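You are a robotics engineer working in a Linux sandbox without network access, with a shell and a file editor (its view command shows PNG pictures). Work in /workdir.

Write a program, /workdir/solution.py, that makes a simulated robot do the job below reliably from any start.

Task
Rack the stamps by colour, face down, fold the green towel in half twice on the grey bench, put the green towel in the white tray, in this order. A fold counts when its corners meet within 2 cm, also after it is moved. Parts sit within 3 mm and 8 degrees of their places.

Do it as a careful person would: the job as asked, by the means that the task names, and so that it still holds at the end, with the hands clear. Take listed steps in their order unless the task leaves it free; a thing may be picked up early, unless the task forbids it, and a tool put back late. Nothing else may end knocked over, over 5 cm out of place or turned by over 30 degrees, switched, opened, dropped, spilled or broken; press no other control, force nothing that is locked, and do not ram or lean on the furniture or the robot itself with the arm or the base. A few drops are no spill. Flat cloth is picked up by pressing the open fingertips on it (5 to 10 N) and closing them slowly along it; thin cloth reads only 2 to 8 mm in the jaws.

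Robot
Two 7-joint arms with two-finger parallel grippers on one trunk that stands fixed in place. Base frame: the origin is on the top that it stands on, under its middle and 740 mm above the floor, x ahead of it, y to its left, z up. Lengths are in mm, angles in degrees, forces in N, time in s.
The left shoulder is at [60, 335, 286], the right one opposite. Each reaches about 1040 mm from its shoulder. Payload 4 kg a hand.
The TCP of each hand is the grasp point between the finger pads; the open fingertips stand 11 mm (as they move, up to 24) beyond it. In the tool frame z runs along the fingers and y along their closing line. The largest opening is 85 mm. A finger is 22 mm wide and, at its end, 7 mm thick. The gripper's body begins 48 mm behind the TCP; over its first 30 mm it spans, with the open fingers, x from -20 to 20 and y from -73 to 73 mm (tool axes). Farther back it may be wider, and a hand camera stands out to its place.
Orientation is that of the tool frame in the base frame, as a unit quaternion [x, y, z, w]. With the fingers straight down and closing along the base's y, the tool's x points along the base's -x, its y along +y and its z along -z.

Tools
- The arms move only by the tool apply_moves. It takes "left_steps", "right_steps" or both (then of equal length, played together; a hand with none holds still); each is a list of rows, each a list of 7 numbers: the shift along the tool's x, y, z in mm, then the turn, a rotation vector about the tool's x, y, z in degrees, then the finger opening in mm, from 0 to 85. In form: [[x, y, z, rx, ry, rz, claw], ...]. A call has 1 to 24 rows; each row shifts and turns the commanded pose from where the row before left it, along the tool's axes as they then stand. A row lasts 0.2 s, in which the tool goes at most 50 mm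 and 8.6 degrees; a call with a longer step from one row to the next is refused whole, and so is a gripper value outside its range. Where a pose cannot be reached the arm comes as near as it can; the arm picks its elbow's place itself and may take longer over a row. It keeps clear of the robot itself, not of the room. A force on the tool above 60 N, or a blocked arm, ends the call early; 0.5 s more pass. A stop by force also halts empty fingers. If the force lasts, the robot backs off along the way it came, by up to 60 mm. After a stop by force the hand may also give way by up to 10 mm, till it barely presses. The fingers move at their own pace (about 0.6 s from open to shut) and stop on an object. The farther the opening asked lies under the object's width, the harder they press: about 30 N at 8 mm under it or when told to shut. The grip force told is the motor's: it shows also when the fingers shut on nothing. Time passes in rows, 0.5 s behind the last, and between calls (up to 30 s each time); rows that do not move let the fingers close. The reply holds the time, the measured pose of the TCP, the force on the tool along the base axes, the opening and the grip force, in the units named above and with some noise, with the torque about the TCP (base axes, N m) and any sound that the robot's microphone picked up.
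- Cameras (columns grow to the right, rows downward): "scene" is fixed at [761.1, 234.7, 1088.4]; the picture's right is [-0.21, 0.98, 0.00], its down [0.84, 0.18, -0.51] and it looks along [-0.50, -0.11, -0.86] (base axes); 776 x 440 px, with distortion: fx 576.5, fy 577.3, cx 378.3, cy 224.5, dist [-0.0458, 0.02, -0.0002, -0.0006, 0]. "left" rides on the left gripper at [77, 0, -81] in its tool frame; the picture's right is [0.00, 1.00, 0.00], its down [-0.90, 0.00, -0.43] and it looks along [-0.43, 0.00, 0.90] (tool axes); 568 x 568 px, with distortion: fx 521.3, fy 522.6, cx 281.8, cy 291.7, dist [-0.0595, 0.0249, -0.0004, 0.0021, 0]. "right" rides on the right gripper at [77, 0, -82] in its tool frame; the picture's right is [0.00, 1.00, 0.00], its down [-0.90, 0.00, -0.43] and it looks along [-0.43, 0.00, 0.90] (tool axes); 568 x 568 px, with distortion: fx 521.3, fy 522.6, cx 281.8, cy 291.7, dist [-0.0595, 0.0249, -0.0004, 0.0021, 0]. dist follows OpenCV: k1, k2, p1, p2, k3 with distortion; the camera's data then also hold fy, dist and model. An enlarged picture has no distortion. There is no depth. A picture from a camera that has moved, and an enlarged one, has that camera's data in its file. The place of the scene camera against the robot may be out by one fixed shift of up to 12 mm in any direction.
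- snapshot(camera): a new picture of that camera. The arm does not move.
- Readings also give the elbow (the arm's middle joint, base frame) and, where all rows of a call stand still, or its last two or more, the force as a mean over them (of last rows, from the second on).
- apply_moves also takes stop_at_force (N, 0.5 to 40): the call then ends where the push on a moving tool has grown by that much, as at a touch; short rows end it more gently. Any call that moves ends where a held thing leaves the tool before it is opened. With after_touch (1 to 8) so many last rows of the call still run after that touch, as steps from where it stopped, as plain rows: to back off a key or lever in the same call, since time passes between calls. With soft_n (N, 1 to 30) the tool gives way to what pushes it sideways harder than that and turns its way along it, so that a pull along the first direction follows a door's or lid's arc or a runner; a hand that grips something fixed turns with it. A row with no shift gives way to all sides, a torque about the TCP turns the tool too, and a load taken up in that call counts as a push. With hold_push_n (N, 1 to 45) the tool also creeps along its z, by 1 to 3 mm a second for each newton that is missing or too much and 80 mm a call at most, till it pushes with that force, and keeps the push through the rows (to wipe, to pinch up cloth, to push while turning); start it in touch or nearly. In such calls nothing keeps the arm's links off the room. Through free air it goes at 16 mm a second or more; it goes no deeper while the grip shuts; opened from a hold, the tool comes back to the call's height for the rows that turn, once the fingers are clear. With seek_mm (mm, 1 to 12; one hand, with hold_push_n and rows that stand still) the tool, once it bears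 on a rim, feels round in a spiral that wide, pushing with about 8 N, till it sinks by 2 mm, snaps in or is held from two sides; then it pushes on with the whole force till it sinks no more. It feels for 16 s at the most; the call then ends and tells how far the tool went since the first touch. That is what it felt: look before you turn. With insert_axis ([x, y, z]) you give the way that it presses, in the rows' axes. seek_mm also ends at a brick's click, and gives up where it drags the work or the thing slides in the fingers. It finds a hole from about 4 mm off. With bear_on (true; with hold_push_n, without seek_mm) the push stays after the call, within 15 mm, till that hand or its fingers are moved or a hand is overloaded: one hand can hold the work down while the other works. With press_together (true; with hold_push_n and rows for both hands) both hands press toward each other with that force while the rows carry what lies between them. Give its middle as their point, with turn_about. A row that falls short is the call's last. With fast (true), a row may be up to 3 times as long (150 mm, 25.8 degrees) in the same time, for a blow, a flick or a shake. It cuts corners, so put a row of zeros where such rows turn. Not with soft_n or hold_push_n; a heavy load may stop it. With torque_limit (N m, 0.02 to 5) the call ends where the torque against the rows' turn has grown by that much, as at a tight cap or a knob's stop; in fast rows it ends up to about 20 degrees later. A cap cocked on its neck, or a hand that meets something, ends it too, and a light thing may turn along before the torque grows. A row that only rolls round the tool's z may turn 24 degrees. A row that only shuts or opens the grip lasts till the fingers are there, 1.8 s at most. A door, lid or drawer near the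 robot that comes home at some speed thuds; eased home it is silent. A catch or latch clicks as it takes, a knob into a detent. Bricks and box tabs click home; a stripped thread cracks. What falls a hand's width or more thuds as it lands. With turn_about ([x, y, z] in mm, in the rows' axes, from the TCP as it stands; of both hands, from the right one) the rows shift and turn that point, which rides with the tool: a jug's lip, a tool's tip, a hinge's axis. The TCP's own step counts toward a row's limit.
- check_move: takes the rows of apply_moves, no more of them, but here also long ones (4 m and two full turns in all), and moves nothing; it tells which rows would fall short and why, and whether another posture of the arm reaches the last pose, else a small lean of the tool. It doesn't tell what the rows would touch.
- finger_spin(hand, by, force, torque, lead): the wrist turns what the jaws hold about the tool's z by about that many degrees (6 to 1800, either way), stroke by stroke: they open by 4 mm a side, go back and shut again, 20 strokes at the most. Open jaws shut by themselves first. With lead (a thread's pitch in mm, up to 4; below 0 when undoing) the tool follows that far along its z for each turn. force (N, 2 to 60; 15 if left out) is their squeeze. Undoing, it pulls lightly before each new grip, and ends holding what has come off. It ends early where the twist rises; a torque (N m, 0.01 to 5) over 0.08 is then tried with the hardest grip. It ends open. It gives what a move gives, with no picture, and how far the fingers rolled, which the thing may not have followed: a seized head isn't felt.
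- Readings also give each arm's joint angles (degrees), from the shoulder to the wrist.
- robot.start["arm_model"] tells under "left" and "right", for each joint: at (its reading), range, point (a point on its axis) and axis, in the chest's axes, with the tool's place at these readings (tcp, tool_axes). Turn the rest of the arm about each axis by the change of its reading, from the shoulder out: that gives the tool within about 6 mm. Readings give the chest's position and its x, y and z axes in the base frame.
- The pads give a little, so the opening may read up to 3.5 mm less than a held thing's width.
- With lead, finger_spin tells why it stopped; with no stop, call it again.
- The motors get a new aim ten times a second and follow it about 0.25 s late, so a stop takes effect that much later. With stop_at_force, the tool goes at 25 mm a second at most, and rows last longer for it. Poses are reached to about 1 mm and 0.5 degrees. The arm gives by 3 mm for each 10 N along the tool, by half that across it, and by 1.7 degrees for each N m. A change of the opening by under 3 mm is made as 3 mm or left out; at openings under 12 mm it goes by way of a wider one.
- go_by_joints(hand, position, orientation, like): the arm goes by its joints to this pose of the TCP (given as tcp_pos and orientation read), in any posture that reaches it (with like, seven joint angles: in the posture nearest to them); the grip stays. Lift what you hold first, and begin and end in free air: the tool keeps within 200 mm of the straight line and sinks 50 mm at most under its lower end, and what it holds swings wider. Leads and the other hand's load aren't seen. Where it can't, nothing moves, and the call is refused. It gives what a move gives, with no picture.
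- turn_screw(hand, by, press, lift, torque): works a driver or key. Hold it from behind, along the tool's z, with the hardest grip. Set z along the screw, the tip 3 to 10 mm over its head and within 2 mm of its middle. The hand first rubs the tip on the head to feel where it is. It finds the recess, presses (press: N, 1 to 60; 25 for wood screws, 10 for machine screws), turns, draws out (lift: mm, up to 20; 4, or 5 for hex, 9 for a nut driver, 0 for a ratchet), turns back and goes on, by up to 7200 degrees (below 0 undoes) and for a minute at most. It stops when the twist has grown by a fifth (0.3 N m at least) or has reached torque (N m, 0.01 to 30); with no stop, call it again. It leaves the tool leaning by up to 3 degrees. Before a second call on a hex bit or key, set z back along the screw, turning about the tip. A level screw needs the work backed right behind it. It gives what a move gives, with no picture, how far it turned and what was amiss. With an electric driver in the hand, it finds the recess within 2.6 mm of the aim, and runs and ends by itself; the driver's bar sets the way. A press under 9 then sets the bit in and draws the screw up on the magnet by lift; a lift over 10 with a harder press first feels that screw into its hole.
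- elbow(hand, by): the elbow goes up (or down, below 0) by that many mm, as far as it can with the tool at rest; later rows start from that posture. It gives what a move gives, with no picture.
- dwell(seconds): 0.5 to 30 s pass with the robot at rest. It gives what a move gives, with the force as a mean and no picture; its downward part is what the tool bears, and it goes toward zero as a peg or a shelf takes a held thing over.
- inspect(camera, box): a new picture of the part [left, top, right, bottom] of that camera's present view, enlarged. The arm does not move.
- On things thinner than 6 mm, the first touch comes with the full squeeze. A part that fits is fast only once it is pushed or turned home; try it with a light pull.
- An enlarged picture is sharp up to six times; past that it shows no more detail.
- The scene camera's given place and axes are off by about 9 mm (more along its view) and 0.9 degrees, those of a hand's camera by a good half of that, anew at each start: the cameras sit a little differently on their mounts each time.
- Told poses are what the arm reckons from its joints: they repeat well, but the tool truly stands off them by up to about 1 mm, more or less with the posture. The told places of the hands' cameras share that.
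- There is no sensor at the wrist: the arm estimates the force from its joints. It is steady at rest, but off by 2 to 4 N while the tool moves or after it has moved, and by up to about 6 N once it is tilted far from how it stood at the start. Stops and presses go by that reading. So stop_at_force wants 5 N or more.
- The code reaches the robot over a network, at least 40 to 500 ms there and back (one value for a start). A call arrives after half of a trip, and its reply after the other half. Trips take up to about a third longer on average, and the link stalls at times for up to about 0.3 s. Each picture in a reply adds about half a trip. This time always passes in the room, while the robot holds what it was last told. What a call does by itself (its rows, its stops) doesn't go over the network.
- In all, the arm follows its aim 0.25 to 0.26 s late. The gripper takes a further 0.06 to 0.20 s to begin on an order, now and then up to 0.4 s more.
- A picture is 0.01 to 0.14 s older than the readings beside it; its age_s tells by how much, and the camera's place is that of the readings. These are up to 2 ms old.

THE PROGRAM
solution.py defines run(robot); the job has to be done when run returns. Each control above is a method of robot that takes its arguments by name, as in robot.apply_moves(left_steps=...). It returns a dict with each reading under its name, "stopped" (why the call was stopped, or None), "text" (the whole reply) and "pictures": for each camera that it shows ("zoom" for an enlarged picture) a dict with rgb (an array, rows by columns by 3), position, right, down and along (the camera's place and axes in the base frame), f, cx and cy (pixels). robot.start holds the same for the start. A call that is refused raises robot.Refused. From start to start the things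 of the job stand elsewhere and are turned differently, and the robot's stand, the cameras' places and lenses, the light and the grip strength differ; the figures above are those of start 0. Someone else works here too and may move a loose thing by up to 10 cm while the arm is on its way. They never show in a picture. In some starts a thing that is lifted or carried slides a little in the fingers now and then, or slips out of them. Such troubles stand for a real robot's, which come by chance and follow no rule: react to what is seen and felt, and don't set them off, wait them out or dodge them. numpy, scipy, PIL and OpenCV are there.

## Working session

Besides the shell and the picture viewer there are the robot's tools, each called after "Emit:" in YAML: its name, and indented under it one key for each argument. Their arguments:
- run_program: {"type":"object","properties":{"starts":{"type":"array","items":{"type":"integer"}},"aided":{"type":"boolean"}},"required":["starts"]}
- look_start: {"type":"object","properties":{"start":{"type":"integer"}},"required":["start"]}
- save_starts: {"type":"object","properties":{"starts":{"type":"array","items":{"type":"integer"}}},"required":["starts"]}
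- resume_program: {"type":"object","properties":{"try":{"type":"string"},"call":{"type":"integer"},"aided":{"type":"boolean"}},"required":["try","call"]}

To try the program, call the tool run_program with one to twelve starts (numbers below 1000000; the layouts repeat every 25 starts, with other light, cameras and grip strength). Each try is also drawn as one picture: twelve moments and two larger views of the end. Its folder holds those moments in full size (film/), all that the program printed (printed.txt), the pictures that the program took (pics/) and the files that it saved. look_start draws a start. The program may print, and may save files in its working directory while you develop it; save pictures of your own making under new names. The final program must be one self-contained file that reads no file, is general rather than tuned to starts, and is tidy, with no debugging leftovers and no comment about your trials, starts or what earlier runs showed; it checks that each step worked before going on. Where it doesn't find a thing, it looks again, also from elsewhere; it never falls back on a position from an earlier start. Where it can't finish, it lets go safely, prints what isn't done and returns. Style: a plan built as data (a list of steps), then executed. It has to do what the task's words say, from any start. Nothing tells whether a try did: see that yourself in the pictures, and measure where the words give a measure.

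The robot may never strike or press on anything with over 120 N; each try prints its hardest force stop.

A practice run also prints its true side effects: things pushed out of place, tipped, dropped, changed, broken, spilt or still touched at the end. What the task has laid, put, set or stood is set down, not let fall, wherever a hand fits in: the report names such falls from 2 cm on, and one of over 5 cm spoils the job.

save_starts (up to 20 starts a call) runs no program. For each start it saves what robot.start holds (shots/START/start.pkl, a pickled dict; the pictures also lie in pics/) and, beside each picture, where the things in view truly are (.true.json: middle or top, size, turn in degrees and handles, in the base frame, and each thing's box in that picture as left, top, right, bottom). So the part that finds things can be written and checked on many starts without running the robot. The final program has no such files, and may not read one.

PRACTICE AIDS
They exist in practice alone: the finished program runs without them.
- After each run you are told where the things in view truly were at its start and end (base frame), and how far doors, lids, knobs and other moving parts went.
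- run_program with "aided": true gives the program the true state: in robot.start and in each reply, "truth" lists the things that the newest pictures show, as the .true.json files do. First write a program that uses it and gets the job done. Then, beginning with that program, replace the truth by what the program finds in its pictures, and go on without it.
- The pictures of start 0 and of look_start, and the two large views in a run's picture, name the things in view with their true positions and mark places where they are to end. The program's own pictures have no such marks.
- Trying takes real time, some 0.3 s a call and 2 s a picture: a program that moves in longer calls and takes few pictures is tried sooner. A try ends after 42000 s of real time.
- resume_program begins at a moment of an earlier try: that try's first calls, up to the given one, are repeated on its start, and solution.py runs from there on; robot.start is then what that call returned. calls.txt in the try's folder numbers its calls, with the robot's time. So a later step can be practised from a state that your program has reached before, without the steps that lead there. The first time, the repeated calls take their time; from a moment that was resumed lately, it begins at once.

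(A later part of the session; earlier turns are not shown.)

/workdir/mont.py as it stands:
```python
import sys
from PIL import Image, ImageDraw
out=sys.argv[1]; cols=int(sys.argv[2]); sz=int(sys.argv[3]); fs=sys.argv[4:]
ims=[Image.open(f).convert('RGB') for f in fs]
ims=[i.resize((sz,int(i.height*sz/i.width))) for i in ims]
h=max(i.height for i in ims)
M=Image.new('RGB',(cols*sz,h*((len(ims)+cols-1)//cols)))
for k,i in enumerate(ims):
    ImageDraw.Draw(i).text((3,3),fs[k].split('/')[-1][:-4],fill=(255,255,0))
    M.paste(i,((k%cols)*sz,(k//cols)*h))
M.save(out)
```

View /workdir/view/a.png

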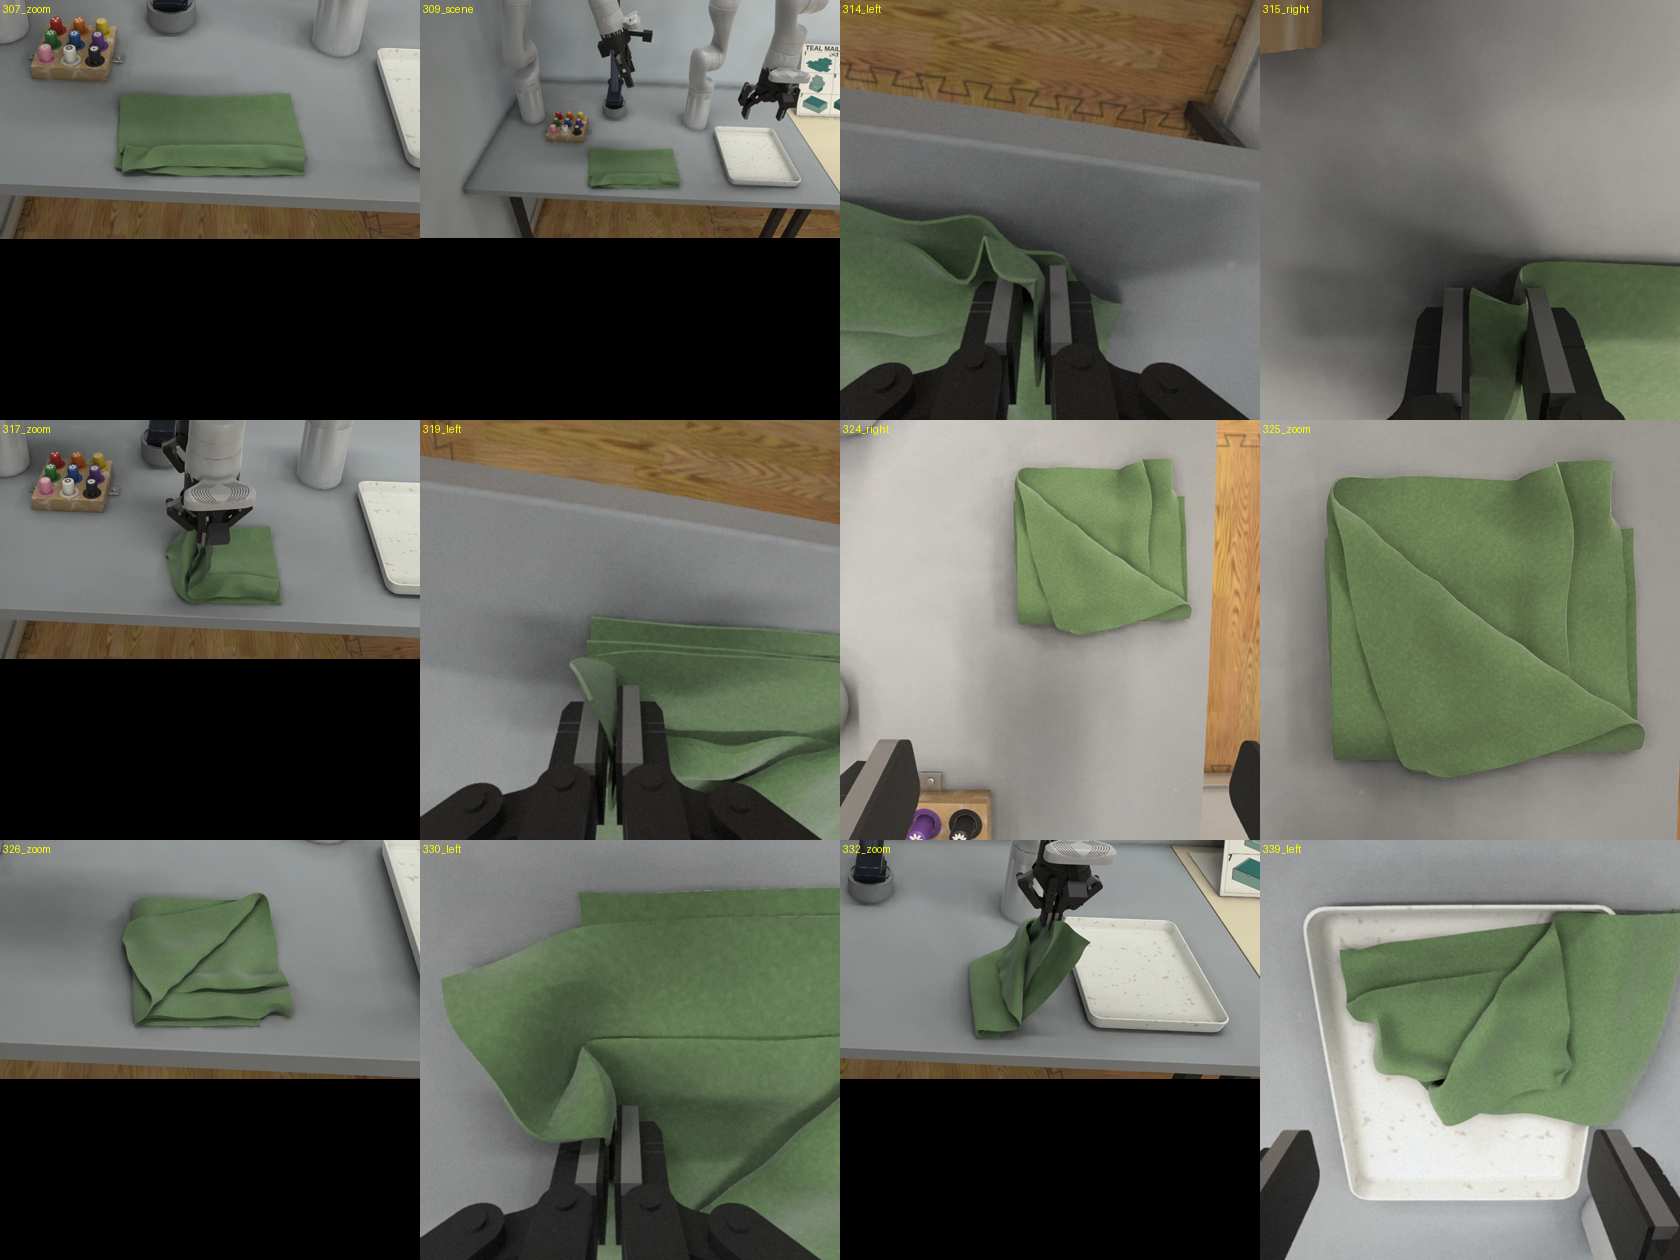

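```bash
cd /workdir && ls -la . src runs && cat mk.sh show.sh
```

```text
.:
total 124
drwxr-xr-x  9 agent agent  4096 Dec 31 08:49 .
drwxr-xr-x 22 root  root   4096 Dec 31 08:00 ..
drwxr-xr-x  2 agent agent  4096 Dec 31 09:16 __pycache__
-rw-r--r--  1 agent agent  1556 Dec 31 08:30 dbg.py
-rw-r--r--  1 agent agent   853 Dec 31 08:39 exp.py
-rw-r--r--  1 agent agent  2305 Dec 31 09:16 exp2.py
-rw-r--r--  1 agent agent  3598 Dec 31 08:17 explib.py
-rw-r--r--  1 agent agent  2211 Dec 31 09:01 explib2.py
-rw-r--r--  1 agent agent  1080 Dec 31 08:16 kin.py
-rw-r--r--  1 agent agent   224 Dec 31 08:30 load.py
-rwxr-xr-x  1 agent agent   196 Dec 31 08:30 mk.sh
-rw-r--r--  1 agent agent   470 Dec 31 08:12 mont.py
drwxr-xr-x  2 agent agent  4096 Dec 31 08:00 pics
drwxr-xr-x 15 agent agent  4096 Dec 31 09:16 runs
drwxr-xr-x 27 agent agent  4096 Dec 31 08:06 shots
-rwxr-xr-x  1 agent agent   303 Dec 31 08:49 show.sh
-rw-r--r--  1 agent agent 37034 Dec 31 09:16 solution.py
drwxr-xr-x  2 agent agent  4096 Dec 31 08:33 src
drwxr-xr-x  3 agent agent  4096 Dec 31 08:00 start0
-rw-r--r--  1 agent agent   786 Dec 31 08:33 t1.py
drwxr-xr-x  2 agent agent  4096 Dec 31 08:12 view

runs:
total 60
drwxr-xr-x 15 agent agent 4096 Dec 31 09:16 .
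drwxr-xr-x  9 agent agent 4096 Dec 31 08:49 ..
drwxr-xr-x  3 agent agent 4096 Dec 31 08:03 002_start1
drwxr-xr-x  4 agent agent 4096 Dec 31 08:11 004_start0
drwxr-xr-x  4 agent agent 4096 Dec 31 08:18 005_start13
drwxr-xr-x  4 agent agent 4096 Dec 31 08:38 006_start13
drwxr-xr-x  4 agent agent 4096 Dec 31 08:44 007_start13
drwxr-xr-x  4 agent agent 4096 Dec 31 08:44 007_start2
drwxr-xr-x  4 agent agent 4096 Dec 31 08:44 007_start9
drwxr-xr-x  4 agent agent 4096 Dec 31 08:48 008_start13
drwxr-xr-x  4 agent agent 4096 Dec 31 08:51 009_start13
drwxr-xr-x  4 agent agent 4096 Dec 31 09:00 010_start13
drwxr-xr-x  4 agent agent 4096 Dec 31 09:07 011_start13
drwxr-xr-x  4 agent agent 4096 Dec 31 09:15 012_start13
drwxr-xr-x  4 agent agent 4096 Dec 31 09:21 013_start13

src:
total 52
drwxr-xr-x 2 agent agent  4096 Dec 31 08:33 .
drwxr-xr-x 9 agent agent  4096 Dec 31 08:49 ..
-rw-r--r-- 1 agent agent  1514 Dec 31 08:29 00_head.py
-rw-r--r-- 1 agent agent  8425 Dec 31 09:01 05_motion.py
-rw-r--r-- 1 agent agent  4808 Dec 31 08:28 10_vision.py
-rw-r--r-- 1 agent agent  5310 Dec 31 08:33 20_stampvision.py
-rw-r--r-- 1 agent agent 10889 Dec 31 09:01 30_stamps.py
#!/bin/bash
# development build: sources + spy + experiment
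cd /workdir; (for f in src/[0-9]*.py dbg.py ${1:-exp.py}; do cat $f; echo; echo; done) > solution.py; python3 -m py_compile solution.py
#!/bin/bash
# show.sh [cols] [size] [run]: log and montage of the newest run
cd /workdir; R=${3:-$(ls -d runs/*_start* | tail -1)}; echo $R; grep -v "^chest\|^left_\|^right_" $R/log.txt | sed 's/\.0\b//g' | cut -c1-230; python3 mont.py view/a.png ${1:-4} ${2:-420} $(ls $R/pics/*.png | grep -v "/000_")
```

```bash
cd /workdir && cat src/00_head.py src/05_motion.py
```

```text
"""Racks the stamps by colour, folds the towel in half twice and lays it in the tray."""
import itertools
from collections import namedtuple

import cv2
import numpy as np
from scipy import ndimage, optimize
from scipy.spatial.transform import Rotation

# The robot (mm, degrees).
HANDS = ("left", "right")
SIDE = {"left": 1, "right": -1}
SHOULDER = {hand: np.array([60.0, 330.0 * SIDE[hand], 286.0]) for hand in HANDS}
UPPER_ARM, FOREARM, WRIST = 420.8, 314.4, 309.5
CAMERA_AT = np.array([77.0, 0.0, -81.0])
CAMERA_LEAN = 25.5
FINGERS_DOWN = Rotation.from_quat([0, 1, 0, 0])
WIDE = 85.0
UP = np.array([0.0, 0.0, 1.0])

# The fixed bench, which has a wall along its right edge, and the sizes of the parts.
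BENCH_LOW, BENCH_HIGH = np.array([-245.0, -445.0]), np.array([445.0, 745.0])
STAMP_RADIUS, STAMP_HEIGHT = 11.0, 50.0
RACK_HEIGHT, RACK_PITCH, RING_RADIUS, RING_MIDDLE = 30.0, 44.0, 18.0, 15.3

Pose = namedtuple("Pose", "position rotation")


class Trouble(Exception):
    """A step did not work as it should."""


def unit(v):
    v = np.asarray(v, float)
    return v / np.maximum(np.linalg.norm(v, axis=-1, keepdims=True), 1e-9)


def length(v):
    return np.linalg.norm(v, axis=-1)


def at_height(place, z):
    return np.array([place[0], place[1], z], float)


def heading(v):
    return float(np.degrees(np.arctan2(v[1], v[0])))


def towards(degrees):
    return np.array([np.cos(np.radians(degrees)), np.sin(np.radians(degrees)), 0.0])


def wrapped(degrees):
    return (degrees + 180) % 360 - 180
# ---------------------------------------------------------------- arms

def attitude(yaw, pitch=0.0, roll=0.0):
    """Fingers down, leaning by pitch so that the wrist lies towards yaw; the camera is opposite."""
    return Rotation.from_euler("ZYX", [yaw, pitch, roll], degrees=True) * FINGERS_DOWN


def angles_of(rotation):
    return (rotation * FINGERS_DOWN.inv()).as_euler("ZYX", degrees=True)


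def looking_at(point, distance, yaw, pitch=CAMERA_LEAN):
    """The pose from which the hand's camera has the point in the middle of its picture."""
    rotation = attitude(yaw, pitch)
    sight = np.array([-np.sin(np.radians(CAMERA_LEAN)), 0, np.cos(np.radians(CAMERA_LEAN))])
    return Pose(np.asarray(point, float) - rotation.apply(CAMERA_AT + distance * sight), rotation)


def posture(hand, pose):
    """The joint angles that reach a pose with the elbow up."""
    wrist = pose.position - pose.rotation.apply(WRIST * UP) - SHOULDER[hand]
    bend = np.arccos(np.clip((wrist @ wrist - UPPER_ARM ** 2 - FOREARM ** 2) / (2 * UPPER_ARM * FOREARM), -1, 1))
    lean = (np.arctan2(length(wrist[:2]), wrist[2])
            - np.arctan2(FOREARM * np.sin(bend), UPPER_ARM + FOREARM * np.cos(bend)))
    forearm = Rotation.from_euler("ZY", [np.radians(heading(wrist)), lean + bend])
    rest = (forearm.inv() * pose.rotation * Rotation.from_rotvec(np.pi * UP)).as_euler("ZYZ", degrees=True)
    if abs(rest[0]) > 100:
        rest = [wrapped(rest[0] + 180), -rest[1], wrapped(rest[2] + 180)]
    side = SIDE[hand]
    return np.array([-side * heading(wrist), np.degrees(lean), 0.0, np.degrees(bend),
                     side * rest[0], rest[1], side * rest[2]])


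def ease(hand, pose):
    """How many degrees a pose leaves before a joint's end or an awkward posture."""
    q = posture(hand, pose)
    return min(q[3] - 20, 143 - q[3], 100 - abs(q[4]), q[5] - 8, 115 - q[5], 165 - abs(q[6]))


def turn_between(hand, start, goal, last_joint=None):
    """The change of yaw, pitch and roll between two poses, the way round that the last joint allows."""
    turn = wrapped(angles_of(goal.rotation) - angles_of(start.rotation))
    before, after = posture(hand, start), posture(hand, goal)
    if last_joint is not None:
        before[6] = last_joint + wrapped(before[6] - last_joint)
    expected = -SIDE[hand] * (after - before)[[0, 6]].sum()
    turn[0] += 360 * round((expected - turn[0]) / 360)
    return turn


def between(start, goal, turn, part):
    return Pose(start.position + part * (goal.position - start.position),
                attitude(*(angles_of(start.rotation) + part * turn)))


def tip_reach(opening):
    """How far the fingertips stand beyond the TCP: they advance as they shut."""
    return float(np.interp(opening, [0, 20, 40, 60, 85], [24.0, 23.6, 22.0, 18.5, 11.0]))


def hand_spheres(opening):
    """Spheres (x, y, z, radius in the tool frame) that fill the fingers, and the rest of the hand."""
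    tip, half = tip_reach(opening), opening / 2
    fingers = [(x, side * (half + r), tip - back, r) for side in (-1, 1) for x in (-7, 0, 7)
               for back, r in ((3.5, 3.5), (12, 4.5), (22, 5.5), (32, 7))]
    rest = [(0, side * y, z, r) for side in (-1, 1)
            for y, z, r in ((half + 14, tip - 50, 16), (half / 2 + 34, -60, 22))]
    rest += [(0, 0, -80, 36), (0, 0, -120, 42), (84, 0, -94, 24), (-50, 0, -100, 24), (0, 0, -WRIST, 66)]
    rest += [(60, y, -165, 26) for y in (-30, 0, 30)] + [(0, 0, z, 46) for z in (-170, -215, -260)]
    return np.array(fingers, float), np.array(rest, float)


class Arms:
    """Moves the hands through poses given in the base frame, and takes the pictures."""

    def __init__(self, robot):
        self.robot = robot
        self.reading = robot.start
        self.grip = {hand: WIDE for hand in HANDS}
        self.mount = {camera: np.zeros(6) for camera in (*HANDS, "scene")}

    def pose(self, hand):
        return Pose(np.array(self.reading[hand + "_tcp_pos"], float),
                    Rotation.from_quat(self.reading[hand + "_orientation"]))

    def opening(self, hand):
        return self.reading[hand + "_grip_width"]

    def force(self, hand):
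        return np.array(self.reading[hand + "_wrist_force"], float)

    def shifted(self, hand, shift):
        pose = self.pose(hand)
        return Pose(pose.position + shift, pose.rotation)

    def look(self, camera):
        return View(self.robot.snapshot(camera=camera)["pictures"][camera], self.mount[camera])

    def follow(self, paths, grips=None, **options):
        """Plays one pose (and opening) a row for each hand given; tells why it stopped, if it did."""
        rows = {}
        for hand, path in paths.items():
            openings = np.broadcast_to((grips or {}).get(hand, self.grip[hand]), len(path))
            rows[hand] = [np.r_[a.rotation.inv().apply(b.position - a.position),
                                (a.rotation.inv() * b.rotation).as_rotvec(degrees=True), opening].tolist()
                          for a, b, opening in zip([self.pose(hand), *path], path, openings)]
            self.grip[hand] = float(openings[-1])
        for first in range(0, len(next(iter(rows.values()))), 24):
            steps = {hand + "_steps": rows[hand][first:first + 24] for hand in rows}
            self.reading = self.robot.apply_moves(**steps, **options)
            if self.reading["stopped"]:
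                break
        return self.reading["stopped"]

    def turn_to(self, hand, goal):
        """The change of yaw, pitch and roll to a goal, the way round that the last joint allows."""
        return turn_between(hand, self.pose(hand), goal, self.reading[hand + "_joint angles"][6])

    def push(self, goals, step=40.0, grips=None, **options):
        """Goes straight from goal to goal (a pose or a list of them for each hand), at most step mm a row.

        Tells why it stopped, if it did."""
        ways = {hand: [goal] if isinstance(goal, Pose) else list(goal) for hand, goal in goals.items()}
        paths = {hand: [] for hand in ways}
        for ends in zip(*ways.values()):
            legs = [(path[-1], end, turn_between(hand, path[-1], end)) if path
                    else (self.pose(hand), end, self.turn_to(hand, end))
                    for (hand, path), end in zip(paths.items(), ends)]
            count = 1 + int(max(max(length(b.position - a.position) / step, length(turn) / 7.2) for a, b, turn in legs))
            for path, leg in zip(paths.values(), legs):
                path += [between(*leg, part / count) for part in range(1, count + 1)]
        return self.follow(paths, grips, **options)

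    def move(self, goals, step=40.0, grips=None):
        """Goes straight to the goals through free air."""
        stopped = self.push(goals, step, grips)
        if stopped:
            raise Trouble(stopped)
        for hand, goal in goals.items():
            goal = goal if isinstance(goal, Pose) else goal[-1]
            if self.miss(hand, goal) > 8:
                log(self.pose(hand).position, self.reading[hand + "_joint angles"], self.reading["text"].split("chest axes")[1][60:])
                raise Trouble(f"the {hand} hand did not get to {goal.position.round()}")

    def miss(self, hand, goal):
        """How far a hand stands from a pose, in mm or degrees."""
        pose = self.pose(hand)
        return max(length(pose.position - goal.position), np.degrees((pose.rotation.inv() * goal.rotation).magnitude()))

    def settle(self, hand, goal):
        """Goes to a pose close by and corrects what the motors leave over."""
        for _ in range(4):
            if self.miss(hand, goal) > 0.4:
                self.move({hand: goal}, 10)

    def set_grip(self, grips, rows=1):
        """Changes the openings evenly over so many rows, with the hands at rest."""
        ramps = {hand: np.linspace(min(self.opening(hand), WIDE), grips[hand], rows + 1)[1:].clip(0, WIDE)
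                 for hand in grips}
        self.follow({hand: [self.pose(hand)] * rows for hand in grips}, ramps)

    def swing(self, hand, goal):
        """Goes to a pose high in free air by the joints, ending with the elbow up."""
        self.reading = self.robot.go_by_joints(
            hand=hand, position=goal.position.tolist(), orientation=goal.rotation.as_quat().tolist(),
            like=posture(hand, goal).tolist())
        if self.reading["stopped"]:
            raise Trouble(self.reading["stopped"])
```

```bash
cd /workdir && cat src/10_vision.py src/20_stampvision.py
```

```text
# ---------------------------------------------------------------- pictures

class View:
    """A picture with its camera, corrected by that camera's mounting error."""

    def __init__(self, picture, mount=None):
        self.picture = picture
        self.rgb = np.asarray(picture["rgb"], np.float32)
        self.focal = np.array([picture["f"], picture.get("fy", picture["f"])], float)
        self.middle = np.array([picture["cx"], picture["cy"]], float) - 0.5
        self.lens = np.array(picture.get("dist", np.zeros(5)), float)
        self.remount(np.zeros(6) if mount is None else mount)

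    def remount(self, mount):
        """mount: the camera's shift (mm) and turn (degrees) in its own axes."""
        told = np.array([self.picture[k] for k in ("right", "down", "along")], float).T
        self.origin = np.array(self.picture["position"], float) + told @ mount[:3]
        self.axes = told @ Rotation.from_rotvec(mount[3:6], degrees=True).as_matrix()

    def pixels(self, points):
        local = (np.asarray(points, float) - self.origin) @ self.axes
        depth = np.maximum(local[..., 2], 1e-3)
        x, y = np.clip(local[..., 0] / depth, -2, 2), np.clip(local[..., 1] / depth, -2, 2)
        k1, k2, p1, p2, k3 = self.lens
        r2 = x * x + y * y
        gain = 1 + r2 * (k1 + r2 * (k2 + r2 * k3))
        bent = [x * gain + 2 * p1 * x * y + p2 * (r2 + 2 * x * x),
                y * gain + p1 * (r2 + 2 * y * y) + 2 * p2 * x * y]
        return np.stack(bent, -1) * self.focal + self.middle

    def rays(self, pixels):
        pixels = np.asarray(pixels, float)
        flat = ((pixels - self.middle) / self.focal).reshape(-1, 1, 2)
        flat = cv2.undistortPoints(flat, np.eye(3), self.lens).reshape(-1, 2)
        rays = np.c_[flat, np.ones(len(flat))] @ self.axes.T
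        return unit(rays).reshape(pixels.shape[:-1] + (3,))

    def on_level(self, pixels, z):
        """Where the pixels' rays meet the level plane at height z."""
        rays = self.rays(pixels)
        return self.origin + rays * ((z - self.origin[2]) / np.minimum(rays[..., 2:], -1e-3))

    def shows(self, points, margin=0):
        at = self.pixels(points)
        size = np.array(self.rgb.shape[1::-1])
        return np.all((at >= margin) & (at <= size - 1 - margin), -1)

    def sample(self, points, image=None):
        """The values of the picture (or of an image like it) at a grid of points."""
        at = self.pixels(points).astype(np.float32)
        return cv2.remap(self.rgb if image is None else image, at[..., 0], at[..., 1],
                         cv2.INTER_LINEAR, borderMode=cv2.BORDER_REPLICATE)


class Grid:
    """A level raster over the bench; rows run along x, columns along y."""

    def __init__(self, low, high, z, cell):
        self.low, self.cell = np.array(low[:2], float), cell
        x, y = np.meshgrid(np.arange(low[0], high[0], cell), np.arange(low[1], high[1], cell), indexing="ij")
        self.points = np.stack([x, y, np.full_like(x, z)], -1).astype(float)
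        self.shape = x.shape

    def place(self, index):
        return self.low + self.cell * np.asarray(index, float)

    def index(self, place):
        return (np.asarray(place, float)[..., :2] - self.low) / self.cell


def circle_points(centre, radii, count=72):
    """Level circles round a point, as an array of angles by radii by 3."""
    angles = np.linspace(0, 2 * np.pi, count, endpoint=False)
    spokes = np.stack([np.cos(angles), np.sin(angles), 0 * angles], -1)
    return np.asarray(centre, float) + spokes[:, None] * np.asarray(radii, float)[None, :, None]


def fit_circle(view, centre, radius, reach=2.5):
    """Fits a level circle to the edge near the given one: centre, radius, share of the edge seen."""
    centre, share = np.array(centre, float), 0.0
    for span in (reach, 1.5):
        radii = radius + np.linspace(-span, span, 41)
        points = circle_points(centre, radii)
        change = np.linalg.norm(ndimage.gaussian_filter1d(view.sample(points), 2.5, axis=1, order=1), axis=2)
        weight = np.maximum(change - 0.6 * change.max(1, keepdims=True), 0) + 1e-9
        edge = (points[..., :2] * weight[..., None]).sum(1) / weight.sum(1)[:, None]
        fit = optimize.least_squares(lambda c: np.linalg.norm(edge - c[:2], axis=1) - c[2],
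                                     [*centre[:2], radius], loss="cauchy", f_scale=0.2)
        centre[:2], radius = fit.x[:2], fit.x[2]
        share = np.mean((np.abs(fit.fun) < 0.5) & view.shows(points[:, -1]))
    return centre, radius, share


def peaks(score, floor, spacing):
    """The local maxima of a score image above a floor, best first."""
    found = np.argwhere((score == ndimage.maximum_filter(score, int(spacing))) & (score > floor))
    return sorted(map(tuple, found), key=lambda at: -score[at])
# ---------------------------------------------------------------- finding the rack and the stamps

def bench_grey(view):
    """The colour in which a picture shows the bare bench."""
    grid = Grid(BENCH_LOW, BENCH_HIGH, 0, 5)
    colours = view.sample(grid.points)[view.shows(grid.points)]
    dull = colours[(np.ptp(colours, axis=1) < 0.3 * colours.max(1)) & (colours.mean(1) > 55)]
    return np.median(dull, 0) if len(dull) > 20 else np.full(3, 128.0)


def tint(colour, grey):
    """A colour against the bench's grey, in a space where shade counts for less than hue."""
    logs = np.log((np.asarray(colour, float) + 10) / (np.asarray(grey) + 10))
    return logs - 0.6 * logs.mean(-1, keepdims=True)


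def polar_kernel(radius, width, cell):
    """The weights of a ring-shaped filter, and the angle of each of its cells."""
    half = int((radius + 2 * width) / cell)
    x, y = np.mgrid[-half:half + 1, -half:half + 1] * cell
    weight = np.exp(-0.5 * ((np.hypot(x, y) - radius) / width) ** 2)
    return (weight / weight.sum()).astype(np.float32), np.arctan2(y, x).astype(np.float32)


def seen_grid(view, z, cell):
    """A raster at height z over as much of the bench as the picture shows."""
    coarse = Grid(BENCH_LOW, BENCH_HIGH + 20, z, 10).points
    seen = coarse[view.shows(coarse)]
    return Grid(seen.min(0), seen.max(0) + 10, z, cell)


def find_rings(view):
    """The centres of the coloured rings round the rack's holes."""
    grid = seen_grid(view, RACK_HEIGHT, 1.0)
    image = view.sample(grid.points)
    dx, dy = (ndimage.gaussian_filter(image, (1, 1, 0), order=order) for order in ((1, 0, 0), (0, 1, 0)))
    norm = (dx * dx + dy * dy).sum(2) + 20
    weight, angle = polar_kernel(RING_RADIUS, 0.7, grid.cell)
    roundness = (cv2.filter2D((dx * dx - dy * dy).sum(2) / norm, -1, weight * np.cos(2 * angle))
                 + cv2.filter2D(2 * (dx * dy).sum(2) / norm, -1, weight * np.sin(2 * angle)))
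    fits = [fit_circle(view, grid.points[at], RING_RADIUS) for at in peaks(roundness, 0.5, 25)[:16]]
    return np.array([centre for centre, radius, share in fits
                     if share > 0.8 and abs(radius - RING_RADIUS) < 1.2]).reshape(-1, 3)


def rosette(view, centre, petals):
    """The share of the contrast round a point that repeats so many times in a turn, and its depth."""
    values = view.sample(circle_points(centre, np.linspace(3.5, 7.5, 8), 96))
    power = (np.abs(np.fft.rfft(values, axis=0) / 96) ** 2).sum(2).mean(1)
    return (power[petals] + power[2 * petals]) / (power[2:].sum() + 2), np.sqrt(power[petals])


def find_stamp_tops(view, grid):
    """The stamps that stand on their faces, known by the flowers on their backs: (centre, colour)."""
    image = view.sample(grid.points)
    weight, angle = polar_kernel(6.2, 0.6, grid.cell)
    spread = (cv2.filter2D(image * image, -1, weight) - cv2.filter2D(image, -1, weight) ** 2).sum(2)
    counts = range(3, 13)
    kernels = [[weight * wave(n * angle) for wave in (np.cos, np.sin)] for n in counts]
    shares = np.array([sum((cv2.filter2D(image, -1, k - weight * k.sum()) ** 2).sum(2) for k in pair)
                       for pair in kernels]) * 2 / (spread + 40) * view.shows(grid.points, 8)
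    tops = []
    for at in peaks(shares.max(0), 0.25, 10 / grid.cell)[:40]:
        petals, start, z = counts[shares[(slice(None), *at)].argmax()], grid.points[at][:2], grid.points[at][2]
        fit = optimize.minimize(lambda xy: -rosette(view, at_height(xy, z), petals)[0], start, method="Nelder-Mead",
                                options=dict(xatol=0.02, fatol=1, initial_simplex=start + 0.3 * np.eye(3, 2)))
        centre = at_height(fit.x, z)
        share, depth = rosette(view, centre, petals)
        outline = circle_points(centre, [8.8, 12.5])
        rim, outside = view.sample(outline).transpose(1, 0, 2)
        colour = np.median(rim, 0)
        uneven = np.percentile(length(rim - colour), 75)
        if (share > 0.65 and uneven < 25 + depth and view.shows(outline).all()
                and np.percentile(length(outside - rim), 70) > max(15, 1.5 * uneven)):
            tops.append((centre, colour))
    return tops


def colour_name(shade):
    """The everyday name of a tint."""
    names = {"red": (0.5, -0.45, -0.5), "orange": (0.5, 0.0, -0.6), "yellow": (0.4, 0.3, -0.6),
             "green": (-0.3, 0.2, -0.3), "blue": (-0.5, -0.2, 0.2), "purple": (-0.1, -0.4, 0.1),
             "pink": (0.3, -0.1, 0.0), "white": (0.15, 0.15, 0.1), "black": (-0.4, -0.4, -0.4)}
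    return min(names, key=lambda name: length(shade - names[name]))


def calibrate(views, sightings, points, free):
    """The mounting error that makes a camera's sightings (view, point, pixel) agree, and the points.

    The points are found along with it where they are free."""
    def misfit(values):
        for view in views:
            view.remount(values[:6])
        places = values[6:].reshape(-1, 3) if free else points
        errors = [views[view].pixels(places[point]) - pixel for view, point, pixel in sightings]
        return np.r_[np.ravel(errors), values[:3] / 6, values[3:6] / 0.6]

    fit = optimize.least_squares(misfit, np.r_[np.zeros(6), points.ravel() if free else []], loss="soft_l1")
    misfit(fit.x)
    return fit.x[:6], fit.x[6:].reshape(-1, 3) if free else points
```

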